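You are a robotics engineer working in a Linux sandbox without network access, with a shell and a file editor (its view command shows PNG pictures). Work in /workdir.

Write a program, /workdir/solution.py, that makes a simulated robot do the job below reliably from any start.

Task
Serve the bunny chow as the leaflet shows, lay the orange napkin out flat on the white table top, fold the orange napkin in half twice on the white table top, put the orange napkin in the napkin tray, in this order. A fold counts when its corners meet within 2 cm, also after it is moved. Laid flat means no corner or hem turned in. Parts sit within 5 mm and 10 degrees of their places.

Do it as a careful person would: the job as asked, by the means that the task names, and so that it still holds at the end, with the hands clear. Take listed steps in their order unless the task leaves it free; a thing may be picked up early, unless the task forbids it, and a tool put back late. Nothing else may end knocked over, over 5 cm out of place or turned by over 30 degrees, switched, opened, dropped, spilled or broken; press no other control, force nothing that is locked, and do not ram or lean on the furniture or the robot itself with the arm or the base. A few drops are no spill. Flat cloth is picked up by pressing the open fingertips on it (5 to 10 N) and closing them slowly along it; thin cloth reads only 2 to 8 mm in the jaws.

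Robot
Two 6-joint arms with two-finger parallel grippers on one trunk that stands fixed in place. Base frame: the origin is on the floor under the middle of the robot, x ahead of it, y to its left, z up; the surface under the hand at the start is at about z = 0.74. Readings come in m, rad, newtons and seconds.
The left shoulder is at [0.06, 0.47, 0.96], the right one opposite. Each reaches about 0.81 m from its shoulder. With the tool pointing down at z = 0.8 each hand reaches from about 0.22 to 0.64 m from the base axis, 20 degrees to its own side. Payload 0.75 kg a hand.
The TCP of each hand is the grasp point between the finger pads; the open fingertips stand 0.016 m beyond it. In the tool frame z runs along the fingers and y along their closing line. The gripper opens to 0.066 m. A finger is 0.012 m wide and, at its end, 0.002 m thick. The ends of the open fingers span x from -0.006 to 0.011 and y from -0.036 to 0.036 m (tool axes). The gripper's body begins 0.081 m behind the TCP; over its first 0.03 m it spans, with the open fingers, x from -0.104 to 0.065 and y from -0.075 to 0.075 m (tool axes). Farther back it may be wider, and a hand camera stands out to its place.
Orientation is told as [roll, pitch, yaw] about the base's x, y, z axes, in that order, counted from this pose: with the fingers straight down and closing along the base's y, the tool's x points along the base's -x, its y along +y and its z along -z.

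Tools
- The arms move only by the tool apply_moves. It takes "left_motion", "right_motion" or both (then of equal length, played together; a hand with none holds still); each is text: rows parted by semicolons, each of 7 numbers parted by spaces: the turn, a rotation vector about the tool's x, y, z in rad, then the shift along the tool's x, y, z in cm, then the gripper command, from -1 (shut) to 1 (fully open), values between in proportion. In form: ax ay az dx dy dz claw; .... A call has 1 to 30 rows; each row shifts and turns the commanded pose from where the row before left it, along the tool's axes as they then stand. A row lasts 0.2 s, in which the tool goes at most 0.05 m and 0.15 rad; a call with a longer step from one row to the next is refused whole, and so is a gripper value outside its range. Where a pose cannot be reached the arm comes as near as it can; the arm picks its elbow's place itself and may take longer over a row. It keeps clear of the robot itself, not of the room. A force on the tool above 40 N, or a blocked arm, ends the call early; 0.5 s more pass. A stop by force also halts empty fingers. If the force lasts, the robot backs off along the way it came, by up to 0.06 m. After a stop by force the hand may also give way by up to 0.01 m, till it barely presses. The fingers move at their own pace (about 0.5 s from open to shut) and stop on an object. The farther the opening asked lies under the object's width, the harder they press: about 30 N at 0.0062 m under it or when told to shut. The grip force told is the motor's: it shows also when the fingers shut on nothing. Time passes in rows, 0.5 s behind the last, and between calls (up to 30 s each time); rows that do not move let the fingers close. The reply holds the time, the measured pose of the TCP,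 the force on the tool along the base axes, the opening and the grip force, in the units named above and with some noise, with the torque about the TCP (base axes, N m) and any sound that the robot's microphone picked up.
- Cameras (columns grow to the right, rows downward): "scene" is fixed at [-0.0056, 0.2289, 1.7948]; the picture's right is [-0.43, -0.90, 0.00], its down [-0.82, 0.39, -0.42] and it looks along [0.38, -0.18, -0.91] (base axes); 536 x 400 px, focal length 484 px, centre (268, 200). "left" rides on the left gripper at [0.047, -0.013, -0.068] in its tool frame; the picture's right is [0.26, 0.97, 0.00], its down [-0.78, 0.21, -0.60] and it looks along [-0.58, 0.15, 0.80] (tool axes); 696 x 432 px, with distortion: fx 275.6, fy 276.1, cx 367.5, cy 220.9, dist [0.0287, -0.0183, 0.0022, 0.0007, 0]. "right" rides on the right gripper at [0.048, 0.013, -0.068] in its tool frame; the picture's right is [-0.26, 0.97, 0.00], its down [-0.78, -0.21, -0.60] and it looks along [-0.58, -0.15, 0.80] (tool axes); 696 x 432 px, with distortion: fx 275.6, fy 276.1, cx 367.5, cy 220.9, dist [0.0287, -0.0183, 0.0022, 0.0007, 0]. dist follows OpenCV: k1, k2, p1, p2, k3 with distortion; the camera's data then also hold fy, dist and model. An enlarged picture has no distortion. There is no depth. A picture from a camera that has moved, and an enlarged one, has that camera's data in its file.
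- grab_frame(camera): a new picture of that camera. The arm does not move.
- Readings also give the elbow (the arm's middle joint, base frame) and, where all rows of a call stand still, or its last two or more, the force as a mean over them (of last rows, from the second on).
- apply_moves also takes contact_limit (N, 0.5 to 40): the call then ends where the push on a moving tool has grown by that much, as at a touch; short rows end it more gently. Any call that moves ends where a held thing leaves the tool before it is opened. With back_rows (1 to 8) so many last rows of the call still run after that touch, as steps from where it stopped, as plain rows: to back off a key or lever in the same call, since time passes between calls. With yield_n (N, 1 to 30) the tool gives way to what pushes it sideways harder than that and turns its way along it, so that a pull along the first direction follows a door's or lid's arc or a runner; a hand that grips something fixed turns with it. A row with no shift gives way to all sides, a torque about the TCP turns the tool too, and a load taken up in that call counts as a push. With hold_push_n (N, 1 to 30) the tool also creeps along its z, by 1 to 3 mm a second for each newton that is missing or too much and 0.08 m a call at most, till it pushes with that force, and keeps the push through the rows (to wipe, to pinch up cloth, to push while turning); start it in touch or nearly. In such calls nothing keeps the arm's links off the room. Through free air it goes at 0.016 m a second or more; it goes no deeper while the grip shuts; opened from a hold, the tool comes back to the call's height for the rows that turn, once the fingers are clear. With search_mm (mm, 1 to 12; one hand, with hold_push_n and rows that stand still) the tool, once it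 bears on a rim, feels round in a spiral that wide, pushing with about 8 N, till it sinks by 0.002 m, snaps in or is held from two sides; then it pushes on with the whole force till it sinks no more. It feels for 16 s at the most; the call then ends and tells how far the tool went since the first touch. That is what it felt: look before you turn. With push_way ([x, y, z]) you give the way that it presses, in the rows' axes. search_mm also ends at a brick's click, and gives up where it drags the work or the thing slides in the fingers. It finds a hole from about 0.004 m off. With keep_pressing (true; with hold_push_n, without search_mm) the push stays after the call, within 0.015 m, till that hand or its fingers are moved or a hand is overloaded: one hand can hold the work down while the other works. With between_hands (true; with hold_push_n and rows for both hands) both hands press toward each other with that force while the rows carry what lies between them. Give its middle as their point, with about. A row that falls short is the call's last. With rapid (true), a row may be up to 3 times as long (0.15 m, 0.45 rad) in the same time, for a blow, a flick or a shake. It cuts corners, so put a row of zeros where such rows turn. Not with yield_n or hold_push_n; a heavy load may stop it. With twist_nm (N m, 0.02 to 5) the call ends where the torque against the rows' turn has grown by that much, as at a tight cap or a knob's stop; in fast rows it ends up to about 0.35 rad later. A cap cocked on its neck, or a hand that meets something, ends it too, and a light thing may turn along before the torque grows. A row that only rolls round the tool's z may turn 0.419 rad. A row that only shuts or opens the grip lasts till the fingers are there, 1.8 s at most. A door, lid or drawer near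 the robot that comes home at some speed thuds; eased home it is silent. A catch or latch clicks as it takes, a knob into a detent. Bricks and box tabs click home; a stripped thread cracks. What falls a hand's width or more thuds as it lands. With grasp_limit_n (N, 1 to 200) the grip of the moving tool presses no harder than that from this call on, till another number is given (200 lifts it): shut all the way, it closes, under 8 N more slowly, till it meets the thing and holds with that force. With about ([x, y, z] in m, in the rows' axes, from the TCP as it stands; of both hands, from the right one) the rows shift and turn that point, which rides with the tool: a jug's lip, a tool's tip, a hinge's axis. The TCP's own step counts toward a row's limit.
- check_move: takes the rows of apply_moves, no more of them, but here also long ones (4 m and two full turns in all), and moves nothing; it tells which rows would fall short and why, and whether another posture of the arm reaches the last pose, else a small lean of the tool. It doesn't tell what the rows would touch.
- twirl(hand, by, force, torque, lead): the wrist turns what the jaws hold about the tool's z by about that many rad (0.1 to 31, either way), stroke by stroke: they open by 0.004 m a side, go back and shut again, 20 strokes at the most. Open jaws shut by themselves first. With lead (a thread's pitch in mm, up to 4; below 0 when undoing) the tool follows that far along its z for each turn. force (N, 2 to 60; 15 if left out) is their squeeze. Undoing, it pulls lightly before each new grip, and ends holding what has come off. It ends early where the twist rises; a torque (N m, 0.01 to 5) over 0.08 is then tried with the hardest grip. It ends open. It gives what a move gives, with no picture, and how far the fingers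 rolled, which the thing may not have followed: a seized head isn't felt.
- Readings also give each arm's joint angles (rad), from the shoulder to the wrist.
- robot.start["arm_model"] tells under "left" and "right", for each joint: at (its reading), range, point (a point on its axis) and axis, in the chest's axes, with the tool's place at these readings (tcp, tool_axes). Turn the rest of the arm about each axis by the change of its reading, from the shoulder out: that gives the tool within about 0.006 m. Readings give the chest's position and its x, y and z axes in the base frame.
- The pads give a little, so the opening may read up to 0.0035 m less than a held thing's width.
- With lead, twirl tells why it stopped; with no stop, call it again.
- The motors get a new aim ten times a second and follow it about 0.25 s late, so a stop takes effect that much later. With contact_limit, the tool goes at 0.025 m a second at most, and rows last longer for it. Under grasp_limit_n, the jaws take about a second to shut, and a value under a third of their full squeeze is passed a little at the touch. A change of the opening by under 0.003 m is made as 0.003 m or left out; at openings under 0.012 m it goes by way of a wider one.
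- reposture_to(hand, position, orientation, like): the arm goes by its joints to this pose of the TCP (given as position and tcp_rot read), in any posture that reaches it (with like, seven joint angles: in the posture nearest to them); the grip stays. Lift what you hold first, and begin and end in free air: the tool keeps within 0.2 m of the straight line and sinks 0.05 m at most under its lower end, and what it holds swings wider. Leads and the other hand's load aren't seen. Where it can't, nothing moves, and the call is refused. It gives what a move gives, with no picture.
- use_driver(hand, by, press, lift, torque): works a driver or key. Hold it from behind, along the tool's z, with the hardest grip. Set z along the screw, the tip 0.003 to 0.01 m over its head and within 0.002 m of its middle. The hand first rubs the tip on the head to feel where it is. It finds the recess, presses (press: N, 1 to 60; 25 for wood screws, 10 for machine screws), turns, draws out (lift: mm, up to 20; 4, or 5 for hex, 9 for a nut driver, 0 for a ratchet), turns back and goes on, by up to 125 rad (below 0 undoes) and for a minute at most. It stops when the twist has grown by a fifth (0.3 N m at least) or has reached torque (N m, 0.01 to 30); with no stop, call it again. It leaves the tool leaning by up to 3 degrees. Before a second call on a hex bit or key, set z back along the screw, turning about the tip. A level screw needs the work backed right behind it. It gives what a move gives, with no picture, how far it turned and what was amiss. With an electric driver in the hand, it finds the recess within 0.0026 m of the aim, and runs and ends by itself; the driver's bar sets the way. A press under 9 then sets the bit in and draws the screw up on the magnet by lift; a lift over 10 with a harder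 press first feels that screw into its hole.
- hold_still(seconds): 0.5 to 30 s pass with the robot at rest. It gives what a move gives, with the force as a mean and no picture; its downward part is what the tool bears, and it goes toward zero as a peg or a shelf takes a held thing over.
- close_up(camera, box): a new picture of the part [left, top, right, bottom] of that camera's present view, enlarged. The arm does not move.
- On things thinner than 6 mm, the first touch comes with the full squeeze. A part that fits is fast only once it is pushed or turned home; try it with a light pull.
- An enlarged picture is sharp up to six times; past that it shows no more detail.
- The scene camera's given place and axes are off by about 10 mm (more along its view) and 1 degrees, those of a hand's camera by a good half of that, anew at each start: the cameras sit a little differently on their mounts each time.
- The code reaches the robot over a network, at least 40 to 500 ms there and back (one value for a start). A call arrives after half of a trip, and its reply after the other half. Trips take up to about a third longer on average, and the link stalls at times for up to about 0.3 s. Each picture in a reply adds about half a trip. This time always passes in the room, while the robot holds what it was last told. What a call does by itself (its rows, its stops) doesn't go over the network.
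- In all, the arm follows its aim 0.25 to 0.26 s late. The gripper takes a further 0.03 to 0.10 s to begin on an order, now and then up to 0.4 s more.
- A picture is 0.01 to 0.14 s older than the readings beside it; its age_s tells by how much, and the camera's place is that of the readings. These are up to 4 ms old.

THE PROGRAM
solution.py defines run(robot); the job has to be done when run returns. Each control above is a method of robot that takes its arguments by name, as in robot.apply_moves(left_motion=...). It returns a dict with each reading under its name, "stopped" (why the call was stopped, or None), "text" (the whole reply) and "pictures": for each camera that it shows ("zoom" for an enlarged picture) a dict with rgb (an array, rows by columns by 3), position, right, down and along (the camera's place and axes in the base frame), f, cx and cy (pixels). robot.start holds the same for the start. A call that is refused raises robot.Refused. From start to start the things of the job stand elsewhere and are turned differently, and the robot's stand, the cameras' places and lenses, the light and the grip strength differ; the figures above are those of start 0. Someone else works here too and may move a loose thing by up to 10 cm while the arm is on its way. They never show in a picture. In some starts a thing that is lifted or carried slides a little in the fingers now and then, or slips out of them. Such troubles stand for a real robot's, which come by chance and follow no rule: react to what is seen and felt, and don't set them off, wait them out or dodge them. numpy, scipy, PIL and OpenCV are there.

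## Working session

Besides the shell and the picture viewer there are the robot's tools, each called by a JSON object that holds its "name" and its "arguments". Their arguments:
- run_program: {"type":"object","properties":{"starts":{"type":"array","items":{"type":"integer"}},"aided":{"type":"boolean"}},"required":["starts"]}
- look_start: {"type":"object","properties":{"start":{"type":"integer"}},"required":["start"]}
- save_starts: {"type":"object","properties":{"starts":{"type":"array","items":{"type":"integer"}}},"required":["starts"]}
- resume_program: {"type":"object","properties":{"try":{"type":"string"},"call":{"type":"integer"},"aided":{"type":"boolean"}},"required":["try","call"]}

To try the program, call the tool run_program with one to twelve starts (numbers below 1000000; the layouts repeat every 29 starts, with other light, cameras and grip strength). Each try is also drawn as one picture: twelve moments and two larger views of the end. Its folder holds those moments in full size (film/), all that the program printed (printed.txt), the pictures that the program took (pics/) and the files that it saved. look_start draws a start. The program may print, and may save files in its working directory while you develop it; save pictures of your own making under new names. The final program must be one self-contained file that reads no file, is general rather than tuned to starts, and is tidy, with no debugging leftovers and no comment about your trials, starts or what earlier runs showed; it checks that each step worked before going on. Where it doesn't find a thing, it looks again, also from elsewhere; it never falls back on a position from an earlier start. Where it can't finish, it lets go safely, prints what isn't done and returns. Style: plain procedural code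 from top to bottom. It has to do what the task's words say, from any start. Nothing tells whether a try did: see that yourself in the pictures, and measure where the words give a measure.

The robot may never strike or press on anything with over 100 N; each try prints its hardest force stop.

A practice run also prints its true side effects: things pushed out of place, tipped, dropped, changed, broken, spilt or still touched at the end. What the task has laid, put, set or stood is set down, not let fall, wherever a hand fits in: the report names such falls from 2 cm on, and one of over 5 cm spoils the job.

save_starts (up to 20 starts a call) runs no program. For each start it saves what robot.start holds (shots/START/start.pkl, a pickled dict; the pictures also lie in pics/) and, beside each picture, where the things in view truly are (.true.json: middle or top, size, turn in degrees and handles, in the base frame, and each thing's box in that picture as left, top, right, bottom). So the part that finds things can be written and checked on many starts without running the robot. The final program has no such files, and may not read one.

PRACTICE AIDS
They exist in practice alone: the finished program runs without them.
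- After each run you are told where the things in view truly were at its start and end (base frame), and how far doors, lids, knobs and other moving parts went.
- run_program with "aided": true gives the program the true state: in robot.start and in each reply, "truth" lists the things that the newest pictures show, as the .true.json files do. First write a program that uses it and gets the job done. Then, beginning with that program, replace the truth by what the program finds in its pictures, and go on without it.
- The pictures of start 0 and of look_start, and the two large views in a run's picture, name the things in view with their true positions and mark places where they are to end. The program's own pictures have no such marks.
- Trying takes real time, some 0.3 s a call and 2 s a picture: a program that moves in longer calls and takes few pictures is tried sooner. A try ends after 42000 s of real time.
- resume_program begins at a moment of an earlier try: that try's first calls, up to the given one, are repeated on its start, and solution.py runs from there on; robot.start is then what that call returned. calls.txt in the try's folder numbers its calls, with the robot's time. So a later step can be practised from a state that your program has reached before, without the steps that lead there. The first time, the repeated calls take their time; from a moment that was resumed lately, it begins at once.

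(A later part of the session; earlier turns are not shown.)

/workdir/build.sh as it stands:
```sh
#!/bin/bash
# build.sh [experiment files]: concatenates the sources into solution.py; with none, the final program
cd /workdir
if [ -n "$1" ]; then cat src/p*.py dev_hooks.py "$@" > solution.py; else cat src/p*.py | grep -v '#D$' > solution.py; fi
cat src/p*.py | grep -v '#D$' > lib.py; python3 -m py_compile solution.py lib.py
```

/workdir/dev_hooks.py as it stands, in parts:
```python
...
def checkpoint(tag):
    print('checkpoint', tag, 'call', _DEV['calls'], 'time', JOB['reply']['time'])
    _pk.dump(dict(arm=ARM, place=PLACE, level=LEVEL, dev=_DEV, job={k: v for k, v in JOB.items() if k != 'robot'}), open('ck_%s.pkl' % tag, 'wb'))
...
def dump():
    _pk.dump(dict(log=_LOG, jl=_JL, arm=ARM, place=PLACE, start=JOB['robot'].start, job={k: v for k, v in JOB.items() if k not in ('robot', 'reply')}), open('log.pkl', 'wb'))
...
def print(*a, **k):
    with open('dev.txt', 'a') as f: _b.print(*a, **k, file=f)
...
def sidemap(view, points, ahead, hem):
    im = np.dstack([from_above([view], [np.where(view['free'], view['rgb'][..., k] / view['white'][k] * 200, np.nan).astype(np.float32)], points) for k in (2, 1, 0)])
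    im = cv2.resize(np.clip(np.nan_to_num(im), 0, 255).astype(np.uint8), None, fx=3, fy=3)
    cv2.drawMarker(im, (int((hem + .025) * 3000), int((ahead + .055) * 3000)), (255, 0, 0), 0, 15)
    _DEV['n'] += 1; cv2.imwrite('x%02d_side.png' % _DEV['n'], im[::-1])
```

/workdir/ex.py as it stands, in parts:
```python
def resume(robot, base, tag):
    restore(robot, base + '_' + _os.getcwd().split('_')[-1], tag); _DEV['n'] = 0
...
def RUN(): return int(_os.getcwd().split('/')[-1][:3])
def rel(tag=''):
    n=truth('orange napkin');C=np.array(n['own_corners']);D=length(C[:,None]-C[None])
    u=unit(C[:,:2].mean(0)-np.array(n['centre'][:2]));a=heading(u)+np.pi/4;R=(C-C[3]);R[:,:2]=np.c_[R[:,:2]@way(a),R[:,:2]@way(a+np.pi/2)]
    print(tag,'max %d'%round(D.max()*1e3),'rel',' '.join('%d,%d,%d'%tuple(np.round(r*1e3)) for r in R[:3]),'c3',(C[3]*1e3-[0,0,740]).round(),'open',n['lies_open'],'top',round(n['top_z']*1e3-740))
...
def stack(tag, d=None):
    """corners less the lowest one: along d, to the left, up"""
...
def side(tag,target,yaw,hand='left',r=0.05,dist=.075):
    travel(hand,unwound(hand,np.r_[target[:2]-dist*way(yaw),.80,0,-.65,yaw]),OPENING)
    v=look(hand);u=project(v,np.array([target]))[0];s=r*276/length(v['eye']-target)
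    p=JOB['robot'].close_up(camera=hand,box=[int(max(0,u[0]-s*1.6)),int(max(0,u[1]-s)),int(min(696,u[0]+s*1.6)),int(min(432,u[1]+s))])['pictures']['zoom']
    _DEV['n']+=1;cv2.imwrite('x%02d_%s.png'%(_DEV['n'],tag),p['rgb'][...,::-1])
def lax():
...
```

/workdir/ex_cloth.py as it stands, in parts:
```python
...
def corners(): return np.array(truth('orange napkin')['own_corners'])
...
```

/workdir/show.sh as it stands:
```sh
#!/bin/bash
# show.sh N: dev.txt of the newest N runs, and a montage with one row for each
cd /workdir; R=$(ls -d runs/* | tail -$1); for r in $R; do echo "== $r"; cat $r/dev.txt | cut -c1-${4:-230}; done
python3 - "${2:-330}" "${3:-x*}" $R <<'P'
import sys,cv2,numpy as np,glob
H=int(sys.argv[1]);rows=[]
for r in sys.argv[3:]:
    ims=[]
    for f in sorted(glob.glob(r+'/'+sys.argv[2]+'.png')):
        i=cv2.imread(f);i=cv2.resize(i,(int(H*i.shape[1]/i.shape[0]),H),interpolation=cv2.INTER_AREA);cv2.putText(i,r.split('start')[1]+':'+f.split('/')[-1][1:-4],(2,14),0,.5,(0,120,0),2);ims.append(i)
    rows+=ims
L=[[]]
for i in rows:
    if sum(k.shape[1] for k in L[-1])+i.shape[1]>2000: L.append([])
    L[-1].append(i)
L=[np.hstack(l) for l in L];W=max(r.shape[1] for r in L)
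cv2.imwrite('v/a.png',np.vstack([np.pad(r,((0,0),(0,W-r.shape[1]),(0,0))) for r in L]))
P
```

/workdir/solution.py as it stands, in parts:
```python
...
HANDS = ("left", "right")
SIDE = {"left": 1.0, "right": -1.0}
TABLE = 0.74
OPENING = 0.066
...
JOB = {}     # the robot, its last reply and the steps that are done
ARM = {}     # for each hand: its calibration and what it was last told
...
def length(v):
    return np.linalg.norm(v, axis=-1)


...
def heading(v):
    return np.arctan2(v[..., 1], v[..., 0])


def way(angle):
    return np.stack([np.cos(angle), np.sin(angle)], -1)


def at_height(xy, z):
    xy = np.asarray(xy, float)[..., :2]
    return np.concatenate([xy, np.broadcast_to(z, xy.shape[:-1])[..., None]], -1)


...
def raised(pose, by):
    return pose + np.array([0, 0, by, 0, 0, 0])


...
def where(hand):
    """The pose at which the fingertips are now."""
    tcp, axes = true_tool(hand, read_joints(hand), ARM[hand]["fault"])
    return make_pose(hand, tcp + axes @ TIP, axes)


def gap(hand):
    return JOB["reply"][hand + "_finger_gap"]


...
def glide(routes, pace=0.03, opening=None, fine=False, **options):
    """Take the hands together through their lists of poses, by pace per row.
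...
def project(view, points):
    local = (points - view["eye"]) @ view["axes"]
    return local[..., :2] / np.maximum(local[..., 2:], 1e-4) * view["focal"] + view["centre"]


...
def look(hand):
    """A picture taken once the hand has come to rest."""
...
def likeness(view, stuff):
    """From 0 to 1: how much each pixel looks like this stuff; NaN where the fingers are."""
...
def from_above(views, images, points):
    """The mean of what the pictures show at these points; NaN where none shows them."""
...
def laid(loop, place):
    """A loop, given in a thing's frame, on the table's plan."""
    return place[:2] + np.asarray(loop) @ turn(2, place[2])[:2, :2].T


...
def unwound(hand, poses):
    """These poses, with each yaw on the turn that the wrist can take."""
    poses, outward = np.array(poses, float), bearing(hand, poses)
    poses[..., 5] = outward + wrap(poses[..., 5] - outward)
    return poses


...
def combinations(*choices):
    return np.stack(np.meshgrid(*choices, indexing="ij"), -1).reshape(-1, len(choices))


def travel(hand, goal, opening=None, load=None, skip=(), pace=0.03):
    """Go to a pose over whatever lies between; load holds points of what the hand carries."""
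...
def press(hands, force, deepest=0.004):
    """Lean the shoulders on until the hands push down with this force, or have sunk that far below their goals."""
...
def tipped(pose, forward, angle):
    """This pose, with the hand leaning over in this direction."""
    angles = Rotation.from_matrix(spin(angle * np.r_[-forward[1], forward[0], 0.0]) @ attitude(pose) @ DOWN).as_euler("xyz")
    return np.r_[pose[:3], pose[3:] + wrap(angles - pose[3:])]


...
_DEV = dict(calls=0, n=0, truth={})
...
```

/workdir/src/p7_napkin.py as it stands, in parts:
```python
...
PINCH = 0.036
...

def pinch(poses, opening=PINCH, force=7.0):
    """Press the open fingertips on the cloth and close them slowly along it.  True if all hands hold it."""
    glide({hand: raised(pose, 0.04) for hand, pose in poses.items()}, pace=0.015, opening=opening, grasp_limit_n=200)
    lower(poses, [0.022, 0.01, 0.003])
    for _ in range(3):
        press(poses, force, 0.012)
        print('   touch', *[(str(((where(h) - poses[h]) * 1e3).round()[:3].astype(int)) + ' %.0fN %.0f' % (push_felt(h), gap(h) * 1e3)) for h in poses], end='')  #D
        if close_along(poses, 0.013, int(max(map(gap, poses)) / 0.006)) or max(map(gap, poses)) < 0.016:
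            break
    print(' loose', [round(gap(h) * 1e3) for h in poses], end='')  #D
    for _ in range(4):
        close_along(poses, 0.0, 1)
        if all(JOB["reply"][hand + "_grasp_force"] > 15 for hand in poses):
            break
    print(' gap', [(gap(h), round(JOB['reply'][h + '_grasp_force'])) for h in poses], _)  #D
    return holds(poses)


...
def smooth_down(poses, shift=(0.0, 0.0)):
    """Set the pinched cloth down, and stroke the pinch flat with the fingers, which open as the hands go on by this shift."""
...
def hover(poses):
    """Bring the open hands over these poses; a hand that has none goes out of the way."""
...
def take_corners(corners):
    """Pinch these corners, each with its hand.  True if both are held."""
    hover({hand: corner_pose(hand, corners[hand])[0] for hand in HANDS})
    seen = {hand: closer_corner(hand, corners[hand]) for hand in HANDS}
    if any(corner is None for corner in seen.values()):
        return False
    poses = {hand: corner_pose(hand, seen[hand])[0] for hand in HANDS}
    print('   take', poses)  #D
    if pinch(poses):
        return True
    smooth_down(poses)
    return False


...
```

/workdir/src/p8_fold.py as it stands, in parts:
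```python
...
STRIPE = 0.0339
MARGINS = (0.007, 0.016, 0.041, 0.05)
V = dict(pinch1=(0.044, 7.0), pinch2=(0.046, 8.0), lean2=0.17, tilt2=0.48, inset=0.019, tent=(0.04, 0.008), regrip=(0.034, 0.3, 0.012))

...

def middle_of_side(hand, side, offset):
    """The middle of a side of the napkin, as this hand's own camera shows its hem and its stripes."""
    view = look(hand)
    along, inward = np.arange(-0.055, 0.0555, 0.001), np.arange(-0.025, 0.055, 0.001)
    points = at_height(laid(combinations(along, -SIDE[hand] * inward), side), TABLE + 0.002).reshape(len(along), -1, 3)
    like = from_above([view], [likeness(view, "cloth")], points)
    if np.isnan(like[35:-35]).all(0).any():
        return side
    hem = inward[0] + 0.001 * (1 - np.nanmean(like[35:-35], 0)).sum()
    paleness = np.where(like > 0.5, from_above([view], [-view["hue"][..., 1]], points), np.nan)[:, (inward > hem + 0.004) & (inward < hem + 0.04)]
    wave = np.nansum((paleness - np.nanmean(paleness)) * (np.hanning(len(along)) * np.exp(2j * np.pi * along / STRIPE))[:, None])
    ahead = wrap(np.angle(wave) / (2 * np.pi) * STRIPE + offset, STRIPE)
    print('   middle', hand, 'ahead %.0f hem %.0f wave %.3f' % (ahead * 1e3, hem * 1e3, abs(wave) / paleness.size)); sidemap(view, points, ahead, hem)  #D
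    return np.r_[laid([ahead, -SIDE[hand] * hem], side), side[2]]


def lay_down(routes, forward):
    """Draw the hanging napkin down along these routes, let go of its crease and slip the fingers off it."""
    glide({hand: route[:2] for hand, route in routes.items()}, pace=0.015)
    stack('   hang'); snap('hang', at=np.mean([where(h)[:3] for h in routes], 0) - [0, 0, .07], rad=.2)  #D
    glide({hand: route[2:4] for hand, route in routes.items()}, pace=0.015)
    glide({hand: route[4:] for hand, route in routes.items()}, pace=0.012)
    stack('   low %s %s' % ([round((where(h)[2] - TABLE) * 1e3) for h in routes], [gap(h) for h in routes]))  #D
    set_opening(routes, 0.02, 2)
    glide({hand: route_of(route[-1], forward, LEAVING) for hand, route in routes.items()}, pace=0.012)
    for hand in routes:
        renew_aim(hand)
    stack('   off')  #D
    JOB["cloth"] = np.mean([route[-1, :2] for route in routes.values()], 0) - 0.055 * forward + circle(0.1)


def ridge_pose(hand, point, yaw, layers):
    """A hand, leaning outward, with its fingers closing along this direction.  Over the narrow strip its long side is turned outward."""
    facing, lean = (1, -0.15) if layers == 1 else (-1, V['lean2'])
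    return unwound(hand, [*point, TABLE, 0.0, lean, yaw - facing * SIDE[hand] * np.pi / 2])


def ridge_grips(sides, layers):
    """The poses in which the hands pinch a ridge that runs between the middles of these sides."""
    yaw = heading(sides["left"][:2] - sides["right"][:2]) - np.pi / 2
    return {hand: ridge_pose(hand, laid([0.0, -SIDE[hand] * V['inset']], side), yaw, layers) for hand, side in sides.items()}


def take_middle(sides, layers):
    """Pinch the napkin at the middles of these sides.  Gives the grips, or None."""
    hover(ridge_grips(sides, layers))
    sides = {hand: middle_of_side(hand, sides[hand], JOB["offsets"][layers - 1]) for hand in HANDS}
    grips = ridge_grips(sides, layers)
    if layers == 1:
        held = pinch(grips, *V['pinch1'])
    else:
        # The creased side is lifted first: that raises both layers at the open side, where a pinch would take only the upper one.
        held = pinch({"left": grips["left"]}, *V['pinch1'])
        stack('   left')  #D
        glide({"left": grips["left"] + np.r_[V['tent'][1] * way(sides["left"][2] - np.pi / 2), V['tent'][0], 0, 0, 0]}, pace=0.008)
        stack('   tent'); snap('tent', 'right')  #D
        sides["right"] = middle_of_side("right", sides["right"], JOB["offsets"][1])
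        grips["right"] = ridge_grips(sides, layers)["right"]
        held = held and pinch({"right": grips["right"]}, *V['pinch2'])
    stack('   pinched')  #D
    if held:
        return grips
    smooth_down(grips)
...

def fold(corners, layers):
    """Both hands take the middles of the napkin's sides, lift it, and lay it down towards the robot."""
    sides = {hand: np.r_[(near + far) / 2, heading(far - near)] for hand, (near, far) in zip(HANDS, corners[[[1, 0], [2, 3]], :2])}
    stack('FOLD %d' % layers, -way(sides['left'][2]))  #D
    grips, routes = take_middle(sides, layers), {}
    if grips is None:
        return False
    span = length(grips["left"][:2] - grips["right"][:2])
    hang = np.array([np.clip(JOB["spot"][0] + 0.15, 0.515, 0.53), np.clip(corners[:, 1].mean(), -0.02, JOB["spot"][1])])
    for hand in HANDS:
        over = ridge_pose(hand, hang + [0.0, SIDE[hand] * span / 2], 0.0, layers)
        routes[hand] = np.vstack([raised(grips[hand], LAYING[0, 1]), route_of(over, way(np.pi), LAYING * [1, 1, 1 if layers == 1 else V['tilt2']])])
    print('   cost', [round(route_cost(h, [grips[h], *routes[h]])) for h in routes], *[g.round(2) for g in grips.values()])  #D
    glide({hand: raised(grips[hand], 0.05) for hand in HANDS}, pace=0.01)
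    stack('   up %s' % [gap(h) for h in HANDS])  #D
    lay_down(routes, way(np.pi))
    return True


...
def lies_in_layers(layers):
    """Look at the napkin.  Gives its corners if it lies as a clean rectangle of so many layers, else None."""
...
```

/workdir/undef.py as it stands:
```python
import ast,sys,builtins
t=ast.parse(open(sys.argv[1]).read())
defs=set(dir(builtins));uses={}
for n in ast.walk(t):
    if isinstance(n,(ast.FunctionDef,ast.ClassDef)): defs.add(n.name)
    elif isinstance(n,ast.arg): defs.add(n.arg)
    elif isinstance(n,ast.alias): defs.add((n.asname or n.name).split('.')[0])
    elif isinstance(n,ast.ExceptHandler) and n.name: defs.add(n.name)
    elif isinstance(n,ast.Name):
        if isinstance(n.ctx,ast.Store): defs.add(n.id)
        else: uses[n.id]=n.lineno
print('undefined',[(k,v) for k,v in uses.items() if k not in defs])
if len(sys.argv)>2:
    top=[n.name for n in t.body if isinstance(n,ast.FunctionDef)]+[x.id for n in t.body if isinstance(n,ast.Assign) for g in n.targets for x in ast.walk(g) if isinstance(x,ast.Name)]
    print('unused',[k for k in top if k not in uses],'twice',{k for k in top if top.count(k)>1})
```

View /workdir/v/a.png

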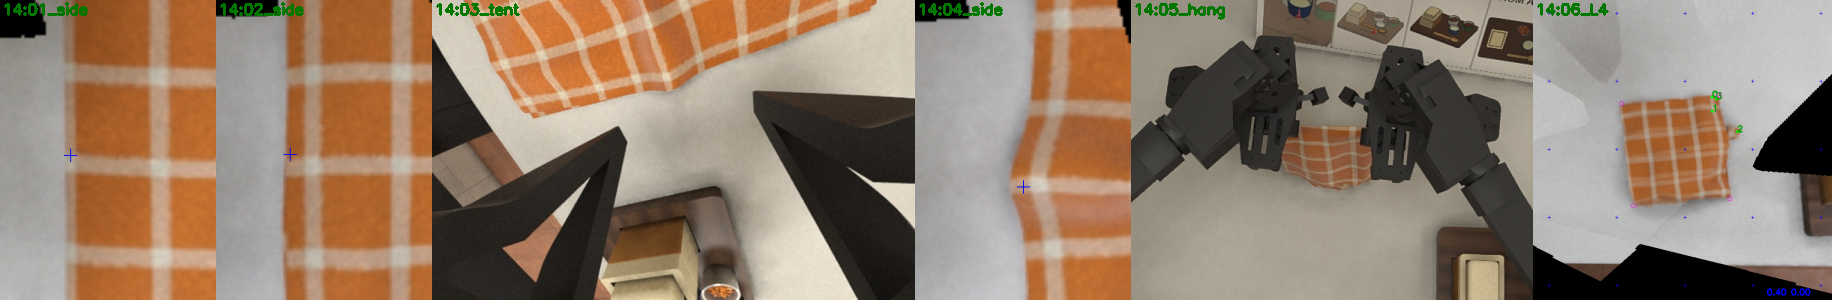

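```bash
cd /workdir && python3 - <<'E'
p='src/p8_fold.py';s=open(p).read()
old=s[s.index('def middle_of_side'):s.index('def lay_down')]
new='''def middle_of_side(hand, side, offset):
    """Look at a side of the napkin, given as [x, y, direction], with this hand's own camera.  Gives it anew,
    at the hem beside the cloth's middle, and the length of cloth that a ridge has already taken up there."""
    view = look(hand)
    along, inward = np.arange(-0.095, 0.0955, 0.001), np.arange(-0.025, 0.065, 0.001)
    points = at_height(laid(combinations(along, -SIDE[hand] * inward), side), TABLE + 0.002).reshape(len(along), -1, 3)
    like, flanks = from_above([view], [likeness(view, "cloth")], points), np.abs(np.abs(along) - 0.03) < 0.012
    if np.isnan(like[flanks]).all(0).any():
        return np.r_[side[:3], 0.0]
    hem = inward[0] + 0.001 * (1 - np.nanmean(like[flanks], 0)).sum()
    paleness = np.where(like > 0.5, from_above([view], [-view["hue"][..., 1]], points), np.nan)[:, (inward > hem + 0.006) & (inward < hem + 0.036)]
    paleness = ndimage.gaussian_filter1d(np.nan_to_num(paleness - np.nanmean(paleness)).mean(1), 2.0)
    guesses = combinations(np.arange(-0.02, 0.0205, 0.001), np.arange(0.0, 0.032, 0.002))
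    stripes = guesses[:, :1] - offset + STRIPE * np.arange(-2, 3) - guesses[:, 1:] / 2 * np.sign(np.arange(-2, 3))
    scores = np.interp(stripes, along, paleness) @ [0.5, 1, 0.7, 1, 0.5] - 10 * np.abs(guesses[:, 0])
    ahead, taken = guesses[scores.argmax()]
    print('   middle', hand, 'ahead %.0f taken %.0f hem %.0f score %.2f' % (ahead * 1e3, taken * 1e3, hem * 1e3, scores.max())); sidemap(view, points, stripes[scores.argmax()], hem)  #D
    return np.r_[laid([ahead, -SIDE[hand] * hem], side), side[2], taken]


'''
s=s.replace(old,new)
old=s[s.index('def ridge_grips'):s.index('def fold(')]
new='''def ridge_grips(sides, layers):
    """The poses in which the hands pinch a ridge that runs between the middles of these sides."""
    yaw, insets = heading(sides["left"][:2] - sides["right"][:2]) - np.pi / 2, V['insets%d' % layers]
    return {hand: ridge_pose(hand, laid([0.0, -SIDE[hand] * inset], sides[hand]), yaw, layers) for hand, inset in zip(HANDS, insets)}


def take_middle(sides, layers):
    """Pinch the napkin at the middles of these sides.  Gives the grips, or None.  On two layers the creased side is pinched
    first: its ridge runs on to the open side and raises the lower layer too, which a pinch would otherwise leave lying."""
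    hover(ridge_grips(sides, layers))
    grips = {}
    for hands in [HANDS] if layers == 1 else [["left"], ["right"]]:
        sides.update({hand: middle_of_side(hand, sides[hand], JOB["offsets"][layers - 1]) for hand in hands})
        poses = {hand: ridge_grips(sides, layers)[hand] for hand in hands}
        grips.update(poses)
        held = pinch(poses, {hand: V['ridge'] - sides[hand][3] for hand in hands})
        stack('   pinched')  #D
        if not held:
            smooth_down(grips)
            return None
        if V['tent'] and hands == ["left"]: glide({"left": raised(grips["left"], V['tent'])}, pace=0.008); stack('   tent')  #D
    return grips


'''
s=s.replace(old,new)
s=s.replace("pinch1=(0.044, 7.0), pinch2=(0.046, 8.0), lean2=0.17, tilt2=0.48, inset=0.019, tent=(0.04, 0.008),","ridge=0.044, lean2=0.17, tilt2=0.48, insets1=(0.018, 0.018), insets2=(0.011, 0.017), tent=0,")
s=s.replace('''    glide({hand: raised(grips[hand], 0.05) for hand in HANDS}, pace=0.01)
    stack('   up %s' % [gap(h) for h in HANDS])  #D
''','')
open(p,'w').write(s)
p='src/p7_napkin.py';s=open(p).read()
s=s.replace('''def pinch(poses, opening=PINCH, force=7.0):
    """Press the open fingertips on the cloth and close them slowly along it.  True if all hands hold it."""
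    glide({hand: raised(pose, 0.04) for hand, pose in poses.items()}, pace=0.015, opening=opening, grasp_limit_n=200)
''','''def pinch(poses, openings):
    """Press the open fingertips on the cloth and close them slowly along it.  True if all hands hold it."""
    for hand in poses:
        ARM[hand]["opening"] = openings[hand]
    glide({hand: raised(pose, 0.04) for hand, pose in poses.items()}, pace=0.015, grasp_limit_n=200)
''').replace("press(poses, force, 0.012)\n        print","press(poses, 7.0, 0.012)\n        print").replace("if pinch(poses):","if pinch(poses, dict.fromkeys(HANDS, PINCH)):")
open(p,'w').write(s)
s=open('dev_hooks.py').read()
s=s.replace("    cv2.drawMarker(im, (int((hem + .025) * 3000), int((ahead + .055) * 3000)), (255, 0, 0), 0, 15)\n","    for a in ahead: cv2.drawMarker(im, (int((hem + .025) * 3000), int((a + .095) * 3000)), (255, 0, 0), 0, 15, 2)\n")
open('dev_hooks.py','w').write(s)
E
cat > e46.py <<'E'
def run(robot):
    resume(robot,'135','turned');lax()
    V.update([dict(),dict(tent=.02),dict(insets2=(.018,.017))][(RUN()-137)%3]);print(V)
    try:
        if fold(JOB['Q'],2):
            rel('F2');checkpoint('f2');lies_in_layers(4)
    finally: dump()
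E
./build.sh ex.py e46.py && python3 undef.py solution.py
```

```text
undefined []
```

{"name": "resume_program", "arguments": {"try": "135_start14", "call": 382, "aided": true}}

```text
start 14: the program ran to its end; ended at 668 s after 37 calls; force stops 0; side effects: none; picture: runs/137_start14/film.png
truly, at the start (base frame, m): serving board middle [0.342, -0.11, 0.748], turned -89.0 degrees; curry-filled loaf middle [0.513, -0.287, 0.77], turned -31.0 degrees; bread plug middle [0.606, -0.083, 0.752], turned 174.0 degrees; sambal spoon middle [0.574, 0.01, 0.746], turned -164.0 degrees; carrot sambal dish middle [0.433, -0.435, 0.756], turned -149.0 degrees; chutney dish middle [0.612, -0.211, 0.756], turned -106.0 degrees; raita dish middle [0.633, -0.367, 0.756], turned -51.0 degrees; orange napkin middle [0.487, 0.172, 0.758], its own corners [[0.466, 0.178, 0.74], [0.434, 0.091, 0.757], [0.5, 0.05, 0.741], [0.572, 0.255, 0.741]], 31% lying open; white table top top [0.556, 0.04, 0.74], turned -90.0 degrees; tray top [0.516, 0.475, 0.745], turned -113.0 degrees
truly, at the end (base frame, m): serving board middle [0.362, -0.278, 0.748], turned -85.0 degrees; curry-filled loaf middle [0.355, -0.216, 0.779], turned 95.0 degrees; bread plug middle [0.355, -0.215, 0.812], turned -85.0 degrees; sambal spoon middle [0.311, -0.321, 0.755], turned -83.0 degrees; carrot sambal dish middle [0.413, -0.285, 0.765], turned 125.0 degrees; chutney dish middle [0.418, -0.349, 0.765], turned -126.0 degrees; raita dish middle [0.361, -0.322, 0.765], turned -51.0 degrees; orange napkin middle [0.42, 0.045, 0.748], its own corners [[0.535, 0.103, 0.741], [0.429, 0.084, 0.741], [0.443, -0.069, 0.741], [0.474, -0.064, 0.741]], 36% lying open; white table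 top top [0.556, 0.04, 0.74], turned -90.0 degrees; tray top [0.516, 0.475, 0.745], turned -113.0 degrees; leaflet middle [0.765, -0.085, 0.873], turned -92.0 degrees
```

{"name": "resume_program", "arguments": {"try": "135_start14", "call": 382, "aided": true}}

```text
start 14: the program ran to its end; ended at 667 s after 36 calls; force stops 0; side effects: none; picture: runs/138_start14/film.png
truly, at the start (base frame, m): serving board middle [0.342, -0.11, 0.748], turned -89.0 degrees; curry-filled loaf middle [0.513, -0.287, 0.77], turned -31.0 degrees; bread plug middle [0.606, -0.083, 0.752], turned 174.0 degrees; sambal spoon middle [0.574, 0.01, 0.746], turned -164.0 degrees; carrot sambal dish middle [0.433, -0.435, 0.756], turned -149.0 degrees; chutney dish middle [0.612, -0.211, 0.756], turned -106.0 degrees; raita dish middle [0.633, -0.367, 0.756], turned -51.0 degrees; orange napkin middle [0.487, 0.172, 0.758], its own corners [[0.466, 0.178, 0.74], [0.434, 0.091, 0.757], [0.5, 0.05, 0.741], [0.572, 0.255, 0.741]], 31% lying open; white table top top [0.556, 0.04, 0.74], turned -90.0 degrees; tray top [0.516, 0.475, 0.745], turned -113.0 degrees
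truly, at the end (base frame, m): serving board middle [0.362, -0.278, 0.748], turned -85.0 degrees; curry-filled loaf middle [0.355, -0.216, 0.779], turned 95.0 degrees; bread plug middle [0.355, -0.215, 0.812], turned -85.0 degrees; sambal spoon middle [0.311, -0.321, 0.755], turned -83.0 degrees; carrot sambal dish middle [0.413, -0.285, 0.765], turned 125.0 degrees; chutney dish middle [0.418, -0.349, 0.765], turned -126.0 degrees; raita dish middle [0.361, -0.322, 0.765], turned -51.0 degrees; orange napkin middle [0.424, 0.042, 0.747], its own corners [[0.538, 0.089, 0.741], [0.403, 0.106, 0.741], [0.48, -0.061, 0.741], [0.484, -0.061, 0.741]], 35% lying open; white table top top [0.556, 0.04, 0.74], turned -90.0 degrees; tray top [0.516, 0.475, 0.745], turned -113.0 degrees; leaflet middle [0.765, -0.085, 0.873], turned -92.0 degrees
```

```bash
cd /workdir && ./show.sh 2 300
```

```text
== runs/137_start14
{'ridge': 0.044, 'lean2': 0.17, 'tilt2': 0.48, 'insets1': (0.018, 0.018), 'insets2': (0.011, 0.017), 'tent': 0, 'regrip': (0.034, 0.3, 0.012)}
FOLD 2 1>2: -6,7,0 0>2: -300,3,0 3>2: -297,7,0 | z 1 top 7 max 300
   middle left ahead -1 taken 0 hem 2 score 0.52
   touch [ 0 -1  3] 8N 44 loose [11] gap [(0.0022, 5)] 3
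   pinched 1>2: -1,7,0 0>2: -290,3,0 3>2: -283,5,0 | z 1 top 21 max 290
   middle right ahead -2 taken 14 hem 10 score 0.45
   touch [1 2 4] 6N 30 loose [12] gap [(0.0018, 33)] 0
   pinched 1>2: 7,2,-1 0>2: -279,-3,-1 3>2: -262,4,-1 | z 2 top 22 max 286
   cost [203, 203] [0.42 0.06 0.74 0.   0.17 1.62] [ 0.42 -0.04  0.74  0.    0.17 -1.54]
   hang 1>2: 45,-130,-16 0>2: -78,-102,-16 3>2: -1,-3,-2 | z 17 top 179 max 138
   low [3, 3] [0.002, 0.0018] 1>2: 7,-154,0 0>2: -98,-167,0 3>2: -31,-5,0 | z 1 top 39 max 194
   off 1>2: 6,-154,0 0>2: -101,-167,0 3>2: -31,-3,0 | z 1 top 32 max 195
F2 max 195 rel 97,149,0 -11,154,0 -31,2,0 c3 [474. -64.   1.] open 0.36 top 32
checkpoint f2 call 413 time 652.2
L4 share 0.335 [0.37 0.   0.89 0.43] [-11.   0.  19.  64.] 535,103,1 429,84,1 443,-69,1 474,-64,1 open 0.36 top 32 d01,12,23,30,02,13 [108, 154, 31, 178, 195, 155]
   CHECK 4 BAD
== runs/138_start14
{'ridge': 0.044, 'lean2': 0.17, 'tilt2': 0.48, 'insets1': (0.018, 0.018), 'insets2': (0.011, 0.017), 'tent': 0.02, 'regrip': (0.034, 0.3, 0.012)}
FOLD 2 1>2: -6,7,0 0>2: -300,3,0 3>2: -297,7,0 | z 1 top 7 max 300
   middle left ahead -1 taken 0 hem 2 score 0.52
   touch [ 0 -1  3] 8N 44 loose [11] gap [(0.0022, 5)] 3
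   pinched 1>2: -1,7,0 0>2: -290,3,0 3>2: -283,5,0 | z 1 top 21 max 290
   tent 1>2: -2,7,0 0>2: -286,-2,0 3>2: -278,1,0 | z 1 top 26 max 286
   middle right ahead -5 taken 18 hem 14 score 0.38
   touch [0 1 3] 7N 26 loose [12] gap [(0.0018, 34)] 0
   pinched 1>2: 8,1,-1 0>2: -277,-2,-1 3>2: -262,4,-1 | z 2 top 20 max 285
   cost [203, 203] [0.42 0.06 0.74 0.   0.17 1.62] [ 0.42 -0.04  0.74  0.    0.17 -1.56]
   hang 1>2: 59,-154,-17 0>2: -59,-103,-17 3>2: -13,2,-1 | z 18 top 170 max 173
   low [3, 3] [0.0022, 0.0018] 1>2: 68,-171,0 0>2: -65,-148,0 3>2: -3,0,0 | z 1 top 31 max 185
   off 1>2: 68,-171,0 0>2: -66,-147,0 3>2: -4,0,0 | z 1 top 31 max 186
F2 max 186 rel 103,121,0 -17,185,0 -4,1,0 c3 [484. -61.   1.] open 0.35 top 31
checkpoint f2 call 412 time 651.1
L4 share 0.333 [0.   0.   0.92 0.66] [-3.  0. 20. 28.] 538,89,1 403,106,1 480,-61,1 484,-61,1 open 0.35 top 31 d01,12,23,30,02,13 [136, 184, 4, 159, 161, 186]
   CHECK 4 BAD
```

View /workdir/v/a.png

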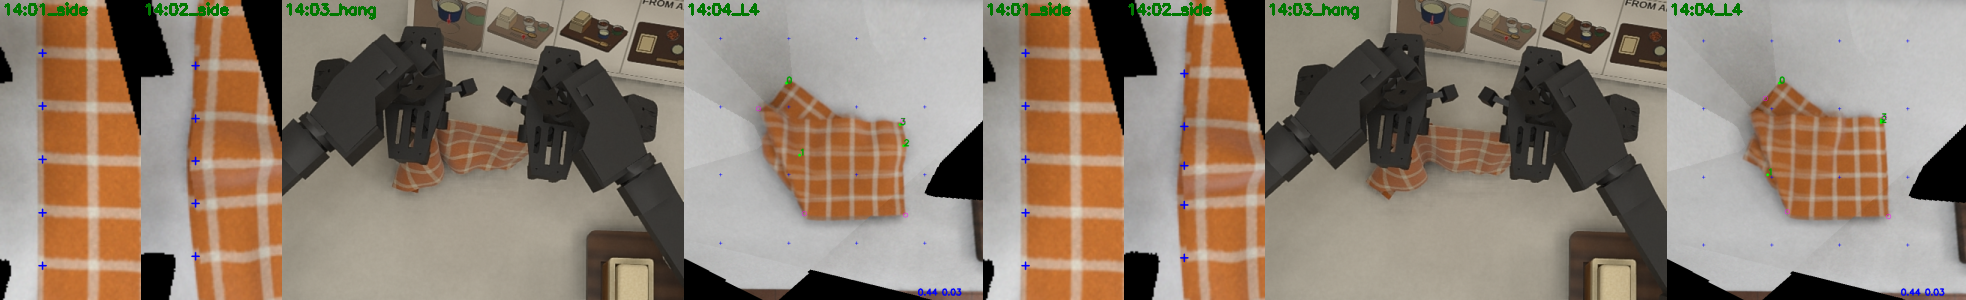

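```bash
cd /workdir && cat > e47.py <<'E'
def sview(tag,target,r=.04):
    v=look('right');u=project(v,np.array([target]))[0];s=r*276/length(v['eye']-target)
    p=JOB['robot'].close_up(camera='right',box=[int(max(0,u[0]-s*1.6)),int(max(0,u[1]-s)),int(min(696,u[0]+s*1.6)),int(min(432,u[1]+s))])['pictures']['zoom']
    _DEV['n']+=1;cv2.imwrite('x%02d_%s.png'%(_DEV['n'],tag),p['rgb'][...,::-1])
def run(robot):
    resume(robot,'135','turned');lax();corners=JOB['Q']
    inset=[.018,.008][(RUN()-139)%2]
    V['insets2']=(inset,.017)
    try:
        sides = {hand: np.r_[(near + far) / 2, heading(far - near)] for hand, (near, far) in zip(HANDS, corners[[[1, 0], [2, 3]], :2])}
        stack('FOLD',-way(sides['left'][2]))
        hover({'left':ridge_grips(sides,2)['left']})
        sides['left']=middle_of_side('left',sides['left'],JOB['offsets'][1]);g=ridge_grips(sides,2)['left']
        pinch({'left':g},{'left':.044});stack('pinched')
        t=at_height(sides['right'],TABLE+.012)
        travel('right',unwound('right',np.r_[t[:2]-[-.012,.06],.79,0,-.65,np.pi/2]),OPENING,skip=['heap']);sview('z0',t)
        for z,pitch in ((.02,0),(.04,0),(.055,0),(.055,.25),(.075,.25)):
            glide({'left':tipped(g+[0,-z*z*2.5,z,0,0,0],way(np.pi/2),pitch)},pace=.008);sview('z%d'%(z*1e3),t);stack('tent %.3f %.2f'%(z,pitch))
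    finally: dump()
E
./build.sh ex.py e47.py && python3 undef.py solution.py; ls runs | tail -2
```

```text
undefined []
137_start14
138_start14
```

{"name": "resume_program", "arguments": {"try": "135_start14", "call": 382, "aided": true}}

```text
start 14: the program ran to its end; ended at 639 s after 40 calls; force stops 0; side effects: bc napkin is still touched; picture: runs/139_start14/film.png
truly, at the start (base frame, m): serving board middle [0.342, -0.11, 0.748], turned -89.0 degrees; curry-filled loaf middle [0.513, -0.287, 0.77], turned -31.0 degrees; bread plug middle [0.606, -0.083, 0.752], turned 174.0 degrees; sambal spoon middle [0.574, 0.01, 0.746], turned -164.0 degrees; carrot sambal dish middle [0.433, -0.435, 0.756], turned -149.0 degrees; chutney dish middle [0.612, -0.211, 0.756], turned -106.0 degrees; raita dish middle [0.633, -0.367, 0.756], turned -51.0 degrees; orange napkin middle [0.487, 0.172, 0.758], its own corners [[0.466, 0.178, 0.74], [0.434, 0.091, 0.757], [0.5, 0.05, 0.741], [0.572, 0.255, 0.741]], 31% lying open; white table top top [0.556, 0.04, 0.74], turned -90.0 degrees; tray top [0.516, 0.475, 0.745], turned -113.0 degrees
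truly, at the end (base frame, m): serving board middle [0.362, -0.278, 0.748], turned -85.0 degrees; curry-filled loaf middle [0.355, -0.216, 0.779], turned 95.0 degrees; bread plug middle [0.355, -0.215, 0.812], turned -85.0 degrees; sambal spoon middle [0.311, -0.321, 0.755], turned -83.0 degrees; carrot sambal dish middle [0.413, -0.285, 0.765], turned 125.0 degrees; chutney dish middle [0.418, -0.349, 0.765], turned -126.0 degrees; raita dish middle [0.361, -0.322, 0.765], turned -51.0 degrees; orange napkin middle [0.411, 0.012, 0.751], its own corners [[0.561, -0.026, 0.741], [0.275, -0.059, 0.741], [0.277, -0.052, 0.742], [0.551, -0.031, 0.742]], 45% lying open; white table top top [0.556, 0.04, 0.74], turned -90.0 degrees; tray top [0.516, 0.475, 0.745], turned -113.0 degrees; leaflet middle [0.765, -0.085, 0.873], turned -92.0 degrees; napkin tray middle [0.516, 0.475, 0.754], turned -113.0 degrees
```

```bash
cd /workdir && ./show.sh 1 380
```

```text
== runs/139_start14
FOLD 1>2: -6,7,0 0>2: -300,3,0 3>2: -297,7,0 | z 1 top 7 max 300
   middle left ahead -1 taken 2 hem 2 score 0.52
   touch [1 0 3] 6N 44 loose [11] gap [(0.002, 5)] 3
pinched 1>2: -1,8,0 0>2: -293,14,0 3>2: -287,16,0 | z 1 top 20 max 293
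tent 0.020 0.00 1>2: -1,8,0 0>2: -291,4,0 3>2: -285,6,0 | z 1 top 21 max 291
tent 0.040 0.00 1>2: -1,7,0 0>2: -292,-2,0 3>2: -284,0,0 | z 1 top 30 max 292
tent 0.055 0.00 1>2: -1,7,0 0>2: -291,-5,0 3>2: -284,-3,0 | z 1 top 43 max 291
tent 0.055 0.25 1>2: -1,7,0 0>2: -292,-6,0 3>2: -284,-4,1 | z 1 top 51 max 292
tent 0.075 0.25 1>2: 2,7,-1 0>2: -285,-11,-1 3>2: -275,-6,0 | z 2 top 65 max 288
```

View /workdir/v/a.png

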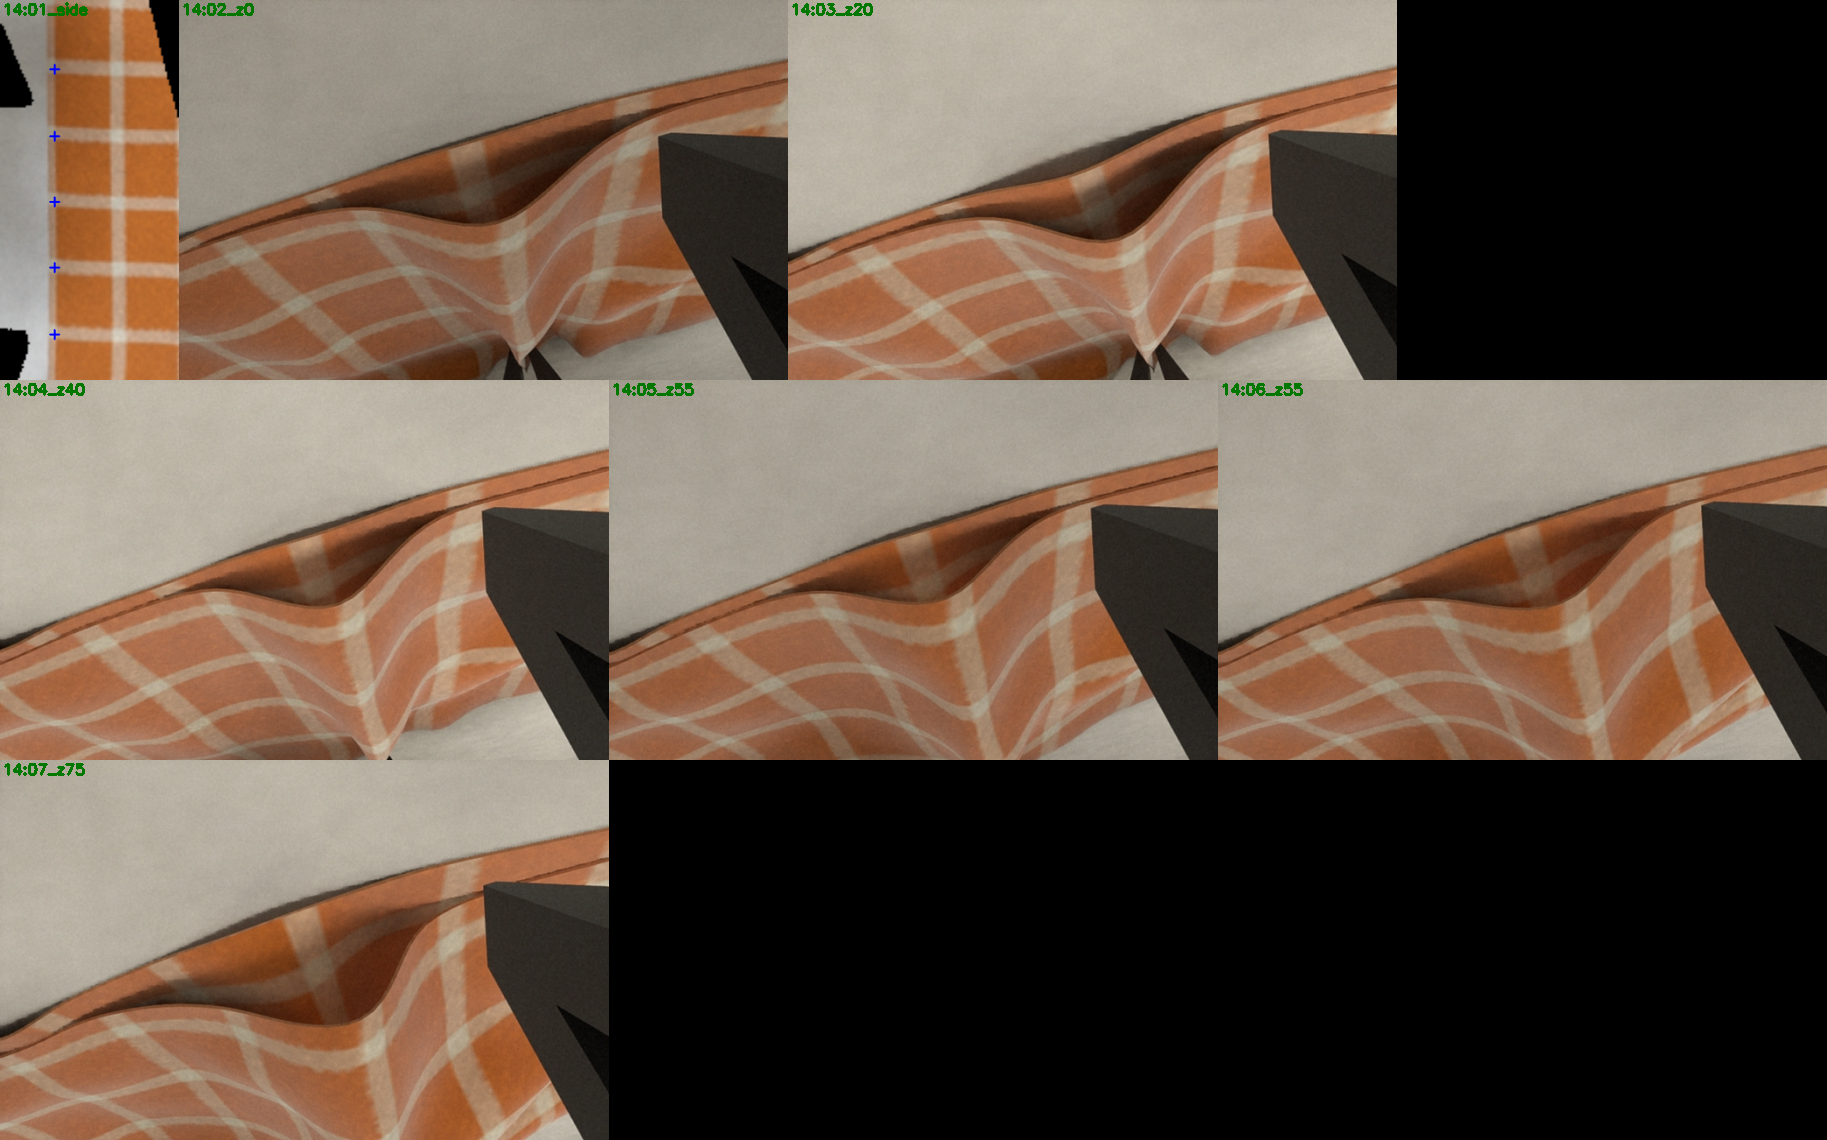

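```bash
cd /workdir && grep -n "def hem_grip" -A28 src_bak_2140/p8_fold.py | head -60; grep -n "^V = \|^HEM" src_bak_2140/p8_fold.py; grep -n "^def " src_bak_2140/p8_fold.py
```

```text
7:HEM_GRIPS = {1: (0.045, 0.055, 1, -0.4), 2: (0.045, 0.055, -1, 0.3)}
18:def fold_pose(hand, layers, corner, forward, ahead, height, opening=0.0, beside=0.02):
25:def tipped(pose, forward, angle):
30:def hem_pose(hand, layers, corner, forward):
37:def plan_fold(corners, layers):
50:def left_behind(hand, point, forward):
59:def drop_hem(layers, corners, forward, start, end):
68:def brush(layers, corners, forward, behind, beside):
85:def smooth_fold(layers, forward):
97:def fold(corners, layers):
142:def turn_strip(forward):
151:def lies_in_layers(layers):
163:def fold_surely(corners, layers):
175:def closed_corner(forward):
185:def plan_carry(hand, tip, outward):
200:def see_in_tray():
210:def square_in_tray():
224:def put_in_tray(forward):
```

```bash
cd /workdir && sed -n 1,50p src_bak_2140/p8_fold.py; sed -n 97,141p src_bak_2140/p8_fold.py; sed -n 175,199p src_bak_2140/p8_fold.py
```

```text
# ---------------------------------------------------------------- folding

# A hem is taken with one finger on the cloth and the other on the table beside it.  For one layer and for two: how far
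# inside the hem that finger comes down, the opening, whether the hands face in (1) or out (-1), and their lean.
HEM_GRIPS = {1: (0.045, 0.055, 1, -0.4), 2: (0.045, 0.055, -1, 0.3)}
# The held hem's way down onto the other one: how far short of it, and how high.
FOLD_PATH = ((0.14, 0.116), (0.103, 0.082), (0.077, 0.048))
DROP = 0.022
# How far short of the other hem the hands stop, for one layer and for two; by then they have drawn the upper half taut.
PULL_END = {1: 0.025, 2: 0.04}
# The grip that carries the folded napkin: how far inside its closed corner, and the opening.
CORNER_GRIP = (0.05, 0.06)
TRAY_LEVEL = 0.011


def fold_pose(hand, layers, corner, forward, ahead, height, opening=0.0, beside=0.02):
    """The pose and cost of a hand that is so far ahead of this corner, in the direction of the fold."""
    facing, lean = HEM_GRIPS[layers][2:]
    inward = SIDE[hand] * np.sign(forward[0]) * np.array([forward[1], -forward[0]])
    return cloth_pose(hand, corner[:2] + ahead * forward + beside * inward, height, heading(facing * inward), opening, lean)


def tipped(pose, forward, angle):
    """This pose, rolled so that the finger that is behind in this direction is the lower one."""
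    return pose + [0, 0, 0, angle * np.sign(attitude(pose)[:2, 1] @ forward), 0, 0]


def hem_pose(hand, layers, corner, forward):
    """The pose and cost of the grip at this corner, tipped so that the outer finger bears on the table."""
    inside, opening = HEM_GRIPS[layers][:2]
    pose, cost = fold_pose(hand, layers, corner, forward, inside - opening / 2, 0.0, opening)
    return tipped(pose, forward, 0.025 * layers), cost


def plan_fold(corners, layers):
    """The corners to lift and those to lay them on, by hand, and the direction: away from the robot or towards it."""
    plans = []
    for first, second, extra in (([1, 2], [0, 3], 0.0), ([0, 3], [1, 2], 2.0)):
        lift, land = dict(zip(HANDS, corners[first])), dict(zip(HANDS, corners[second]))
        forward = unit((corners[second] - corners[first])[:, :2].sum(0))
        cost = sum(hem_pose(hand, layers, lift[hand], forward)[1] + 50 * (lift[hand][0] < 0.257)
                   + fold_pose(hand, layers, land[hand], forward, -0.022, DROP)[1] for hand in HANDS)
        plans.append((cost + extra, lift, land, forward))
    print('   fold costs', [round(p[0], 1) for p in plans])  #D
    return min(plans, key=lambda plan: plan[0])[1:]


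def left_behind(hand, point, forward):
def fold(corners, layers):
    """Take one end of the napkin by its two corners and lay it over on the other end.  Gives the direction, or None."""
    lift, land, forward = plan_fold(corners, layers)
    inside, opening = HEM_GRIPS[layers][:2]
    meet('FOLD %d %s' % (layers, forward.round(2)), forward)  #D
    hover({hand: hem_pose(hand, layers, lift[hand], forward)[0] for hand in HANDS})
    lift = {hand: closer_corner(hand, lift[hand]) for hand in HANDS}
    if any(corner is None for corner in lift.values()):
        return None

    def carry(ends, path):
        glide_pair([{hand: fold_pose(hand, layers, ends[hand], forward, ahead, height)[0] for hand in HANDS} for ahead, height in path])
        return holds(HANDS)

    held = pinch({hand: hem_pose(hand, layers, lift[hand], forward)[0] for hand in HANDS}, opening, 4.0 + 4 * layers)
    meet('   pinched'); snap('pinched', 'left')  #D
    # The closing fingers draw the whole napkin towards them.
    land = {hand: land[hand] - np.r_[(opening / 2 - 0.004) * forward, 0, 0] for hand in HANDS}
    taken = {hand: where(hand)[:2] for hand in HANDS}
    held = held and carry(lift, [(0.085, 0.07)])
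    meet('   lifted')  #D
    held = held and not any([left_behind(hand, taken[hand], forward) for hand in HANDS])
    if not (held and carry(land, [(-short, height) for short, height in FOLD_PATH[:1]])):
        carry(lift, [(0.06, 0.065), (0.02, DROP)])
        drop_hem(layers, lift, forward, 0.015, -0.005)
        return None
    meet('   apex')  #D
    carry(land, [(-short, height) for short, height in FOLD_PATH[1:]])
    for hand in HANDS:
        found = find_corners([look(hand)], land[hand][:2], 0.03)
        found = found[np.abs(wrap(found[:, 2] - land[hand][2])) < 0.5]
        print('   land', hand, (found[:1] - land[hand]).round(3))  #D
        land[hand] = found[0] if len(found) else land[hand]
    carry(land, [(-0.055, DROP)])
    meet('   down'); snap('down', 'left')  #D
    carry(land, [(-PULL_END[layers], DROP)])
    meet('   pulled'); nap('     ')  #D
    drop_hem(layers, land, forward, 0.004 - PULL_END[layers], 0.025 - PULL_END[layers])
    meet('   dropped'); snap('dropped', 'left')  #D
    JOB["cloth"] = (land["left"] + land["right"])[:2] / 2 - 0.06 * forward + circle(0.1)
    JOB['fw'] = forward; checkpoint('drop%d' % layers)  #D
    smooth_fold(layers, forward)
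    return forward


def closed_corner(forward):
    """The corner of the twice folded napkin where both folds meet, and the way out from it."""
    box = cloth_box()
    outward = heading(np.array([-np.sign(forward[0]), 1.0]))
    outward = outward + wrap(box[2] + np.pi / 4 - outward, np.pi / 2)
    reach = own_frame(np.r_[box[:2], outward - np.pi / 4], JOB["cloth"])
    tip = [np.median(reach[(reach[:, k] > 0.05) & (np.abs(reach[:, 1 - k] - 0.03) < 0.025), k]) for k in (0, 1)]
    return laid(tip, np.r_[box[:2], outward - np.pi / 4]), outward


def plan_carry(hand, tip, outward):
    """The poses of the grip on the closed corner, and of its way over the tray's corner and down inside."""
    plans = []
    for entry, flip in combinations(PLACE["tray"][2] + np.pi / 4 + np.arange(4) * np.pi / 2, [-np.pi / 2, np.pi / 2]):
        entry = np.pi / 2 + wrap(entry - np.pi / 2)
        grip, cost = cloth_pose(hand, tip - (CORNER_GRIP[0] - CORNER_GRIP[1] / 2) * way(outward), 0.0, outward + flip, CORNER_GRIP[1])
        steps = [cloth_pose(hand, PLACE["tray"][:2] + ahead * way(entry), height, entry + flip)
                 for ahead, height in ((-0.13, 0.08), (0.025, 0.07), (0.072, 0.02))]
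        poses = [tipped(grip, -way(outward), 0.1), raised(grip, 0.05) + np.r_[0.02 * way(outward), 0, 0, 0, 0]] + [pose for pose, _ in steps]
        cost += sum(cost for _, cost in steps) + 3 * abs(entry - np.pi / 2) + 3 * abs(entry - outward) + 50 * (abs(poses[2][5] - grip[5]) > np.pi)
        plans.append((cost, poses))
    print('   carry costs', [round(p[0]) for p in plans], 'out %.0f' % np.degrees(outward), PLACE['tray'])  #D
    return min(plans, key=lambda plan: plan[0])[1]
```

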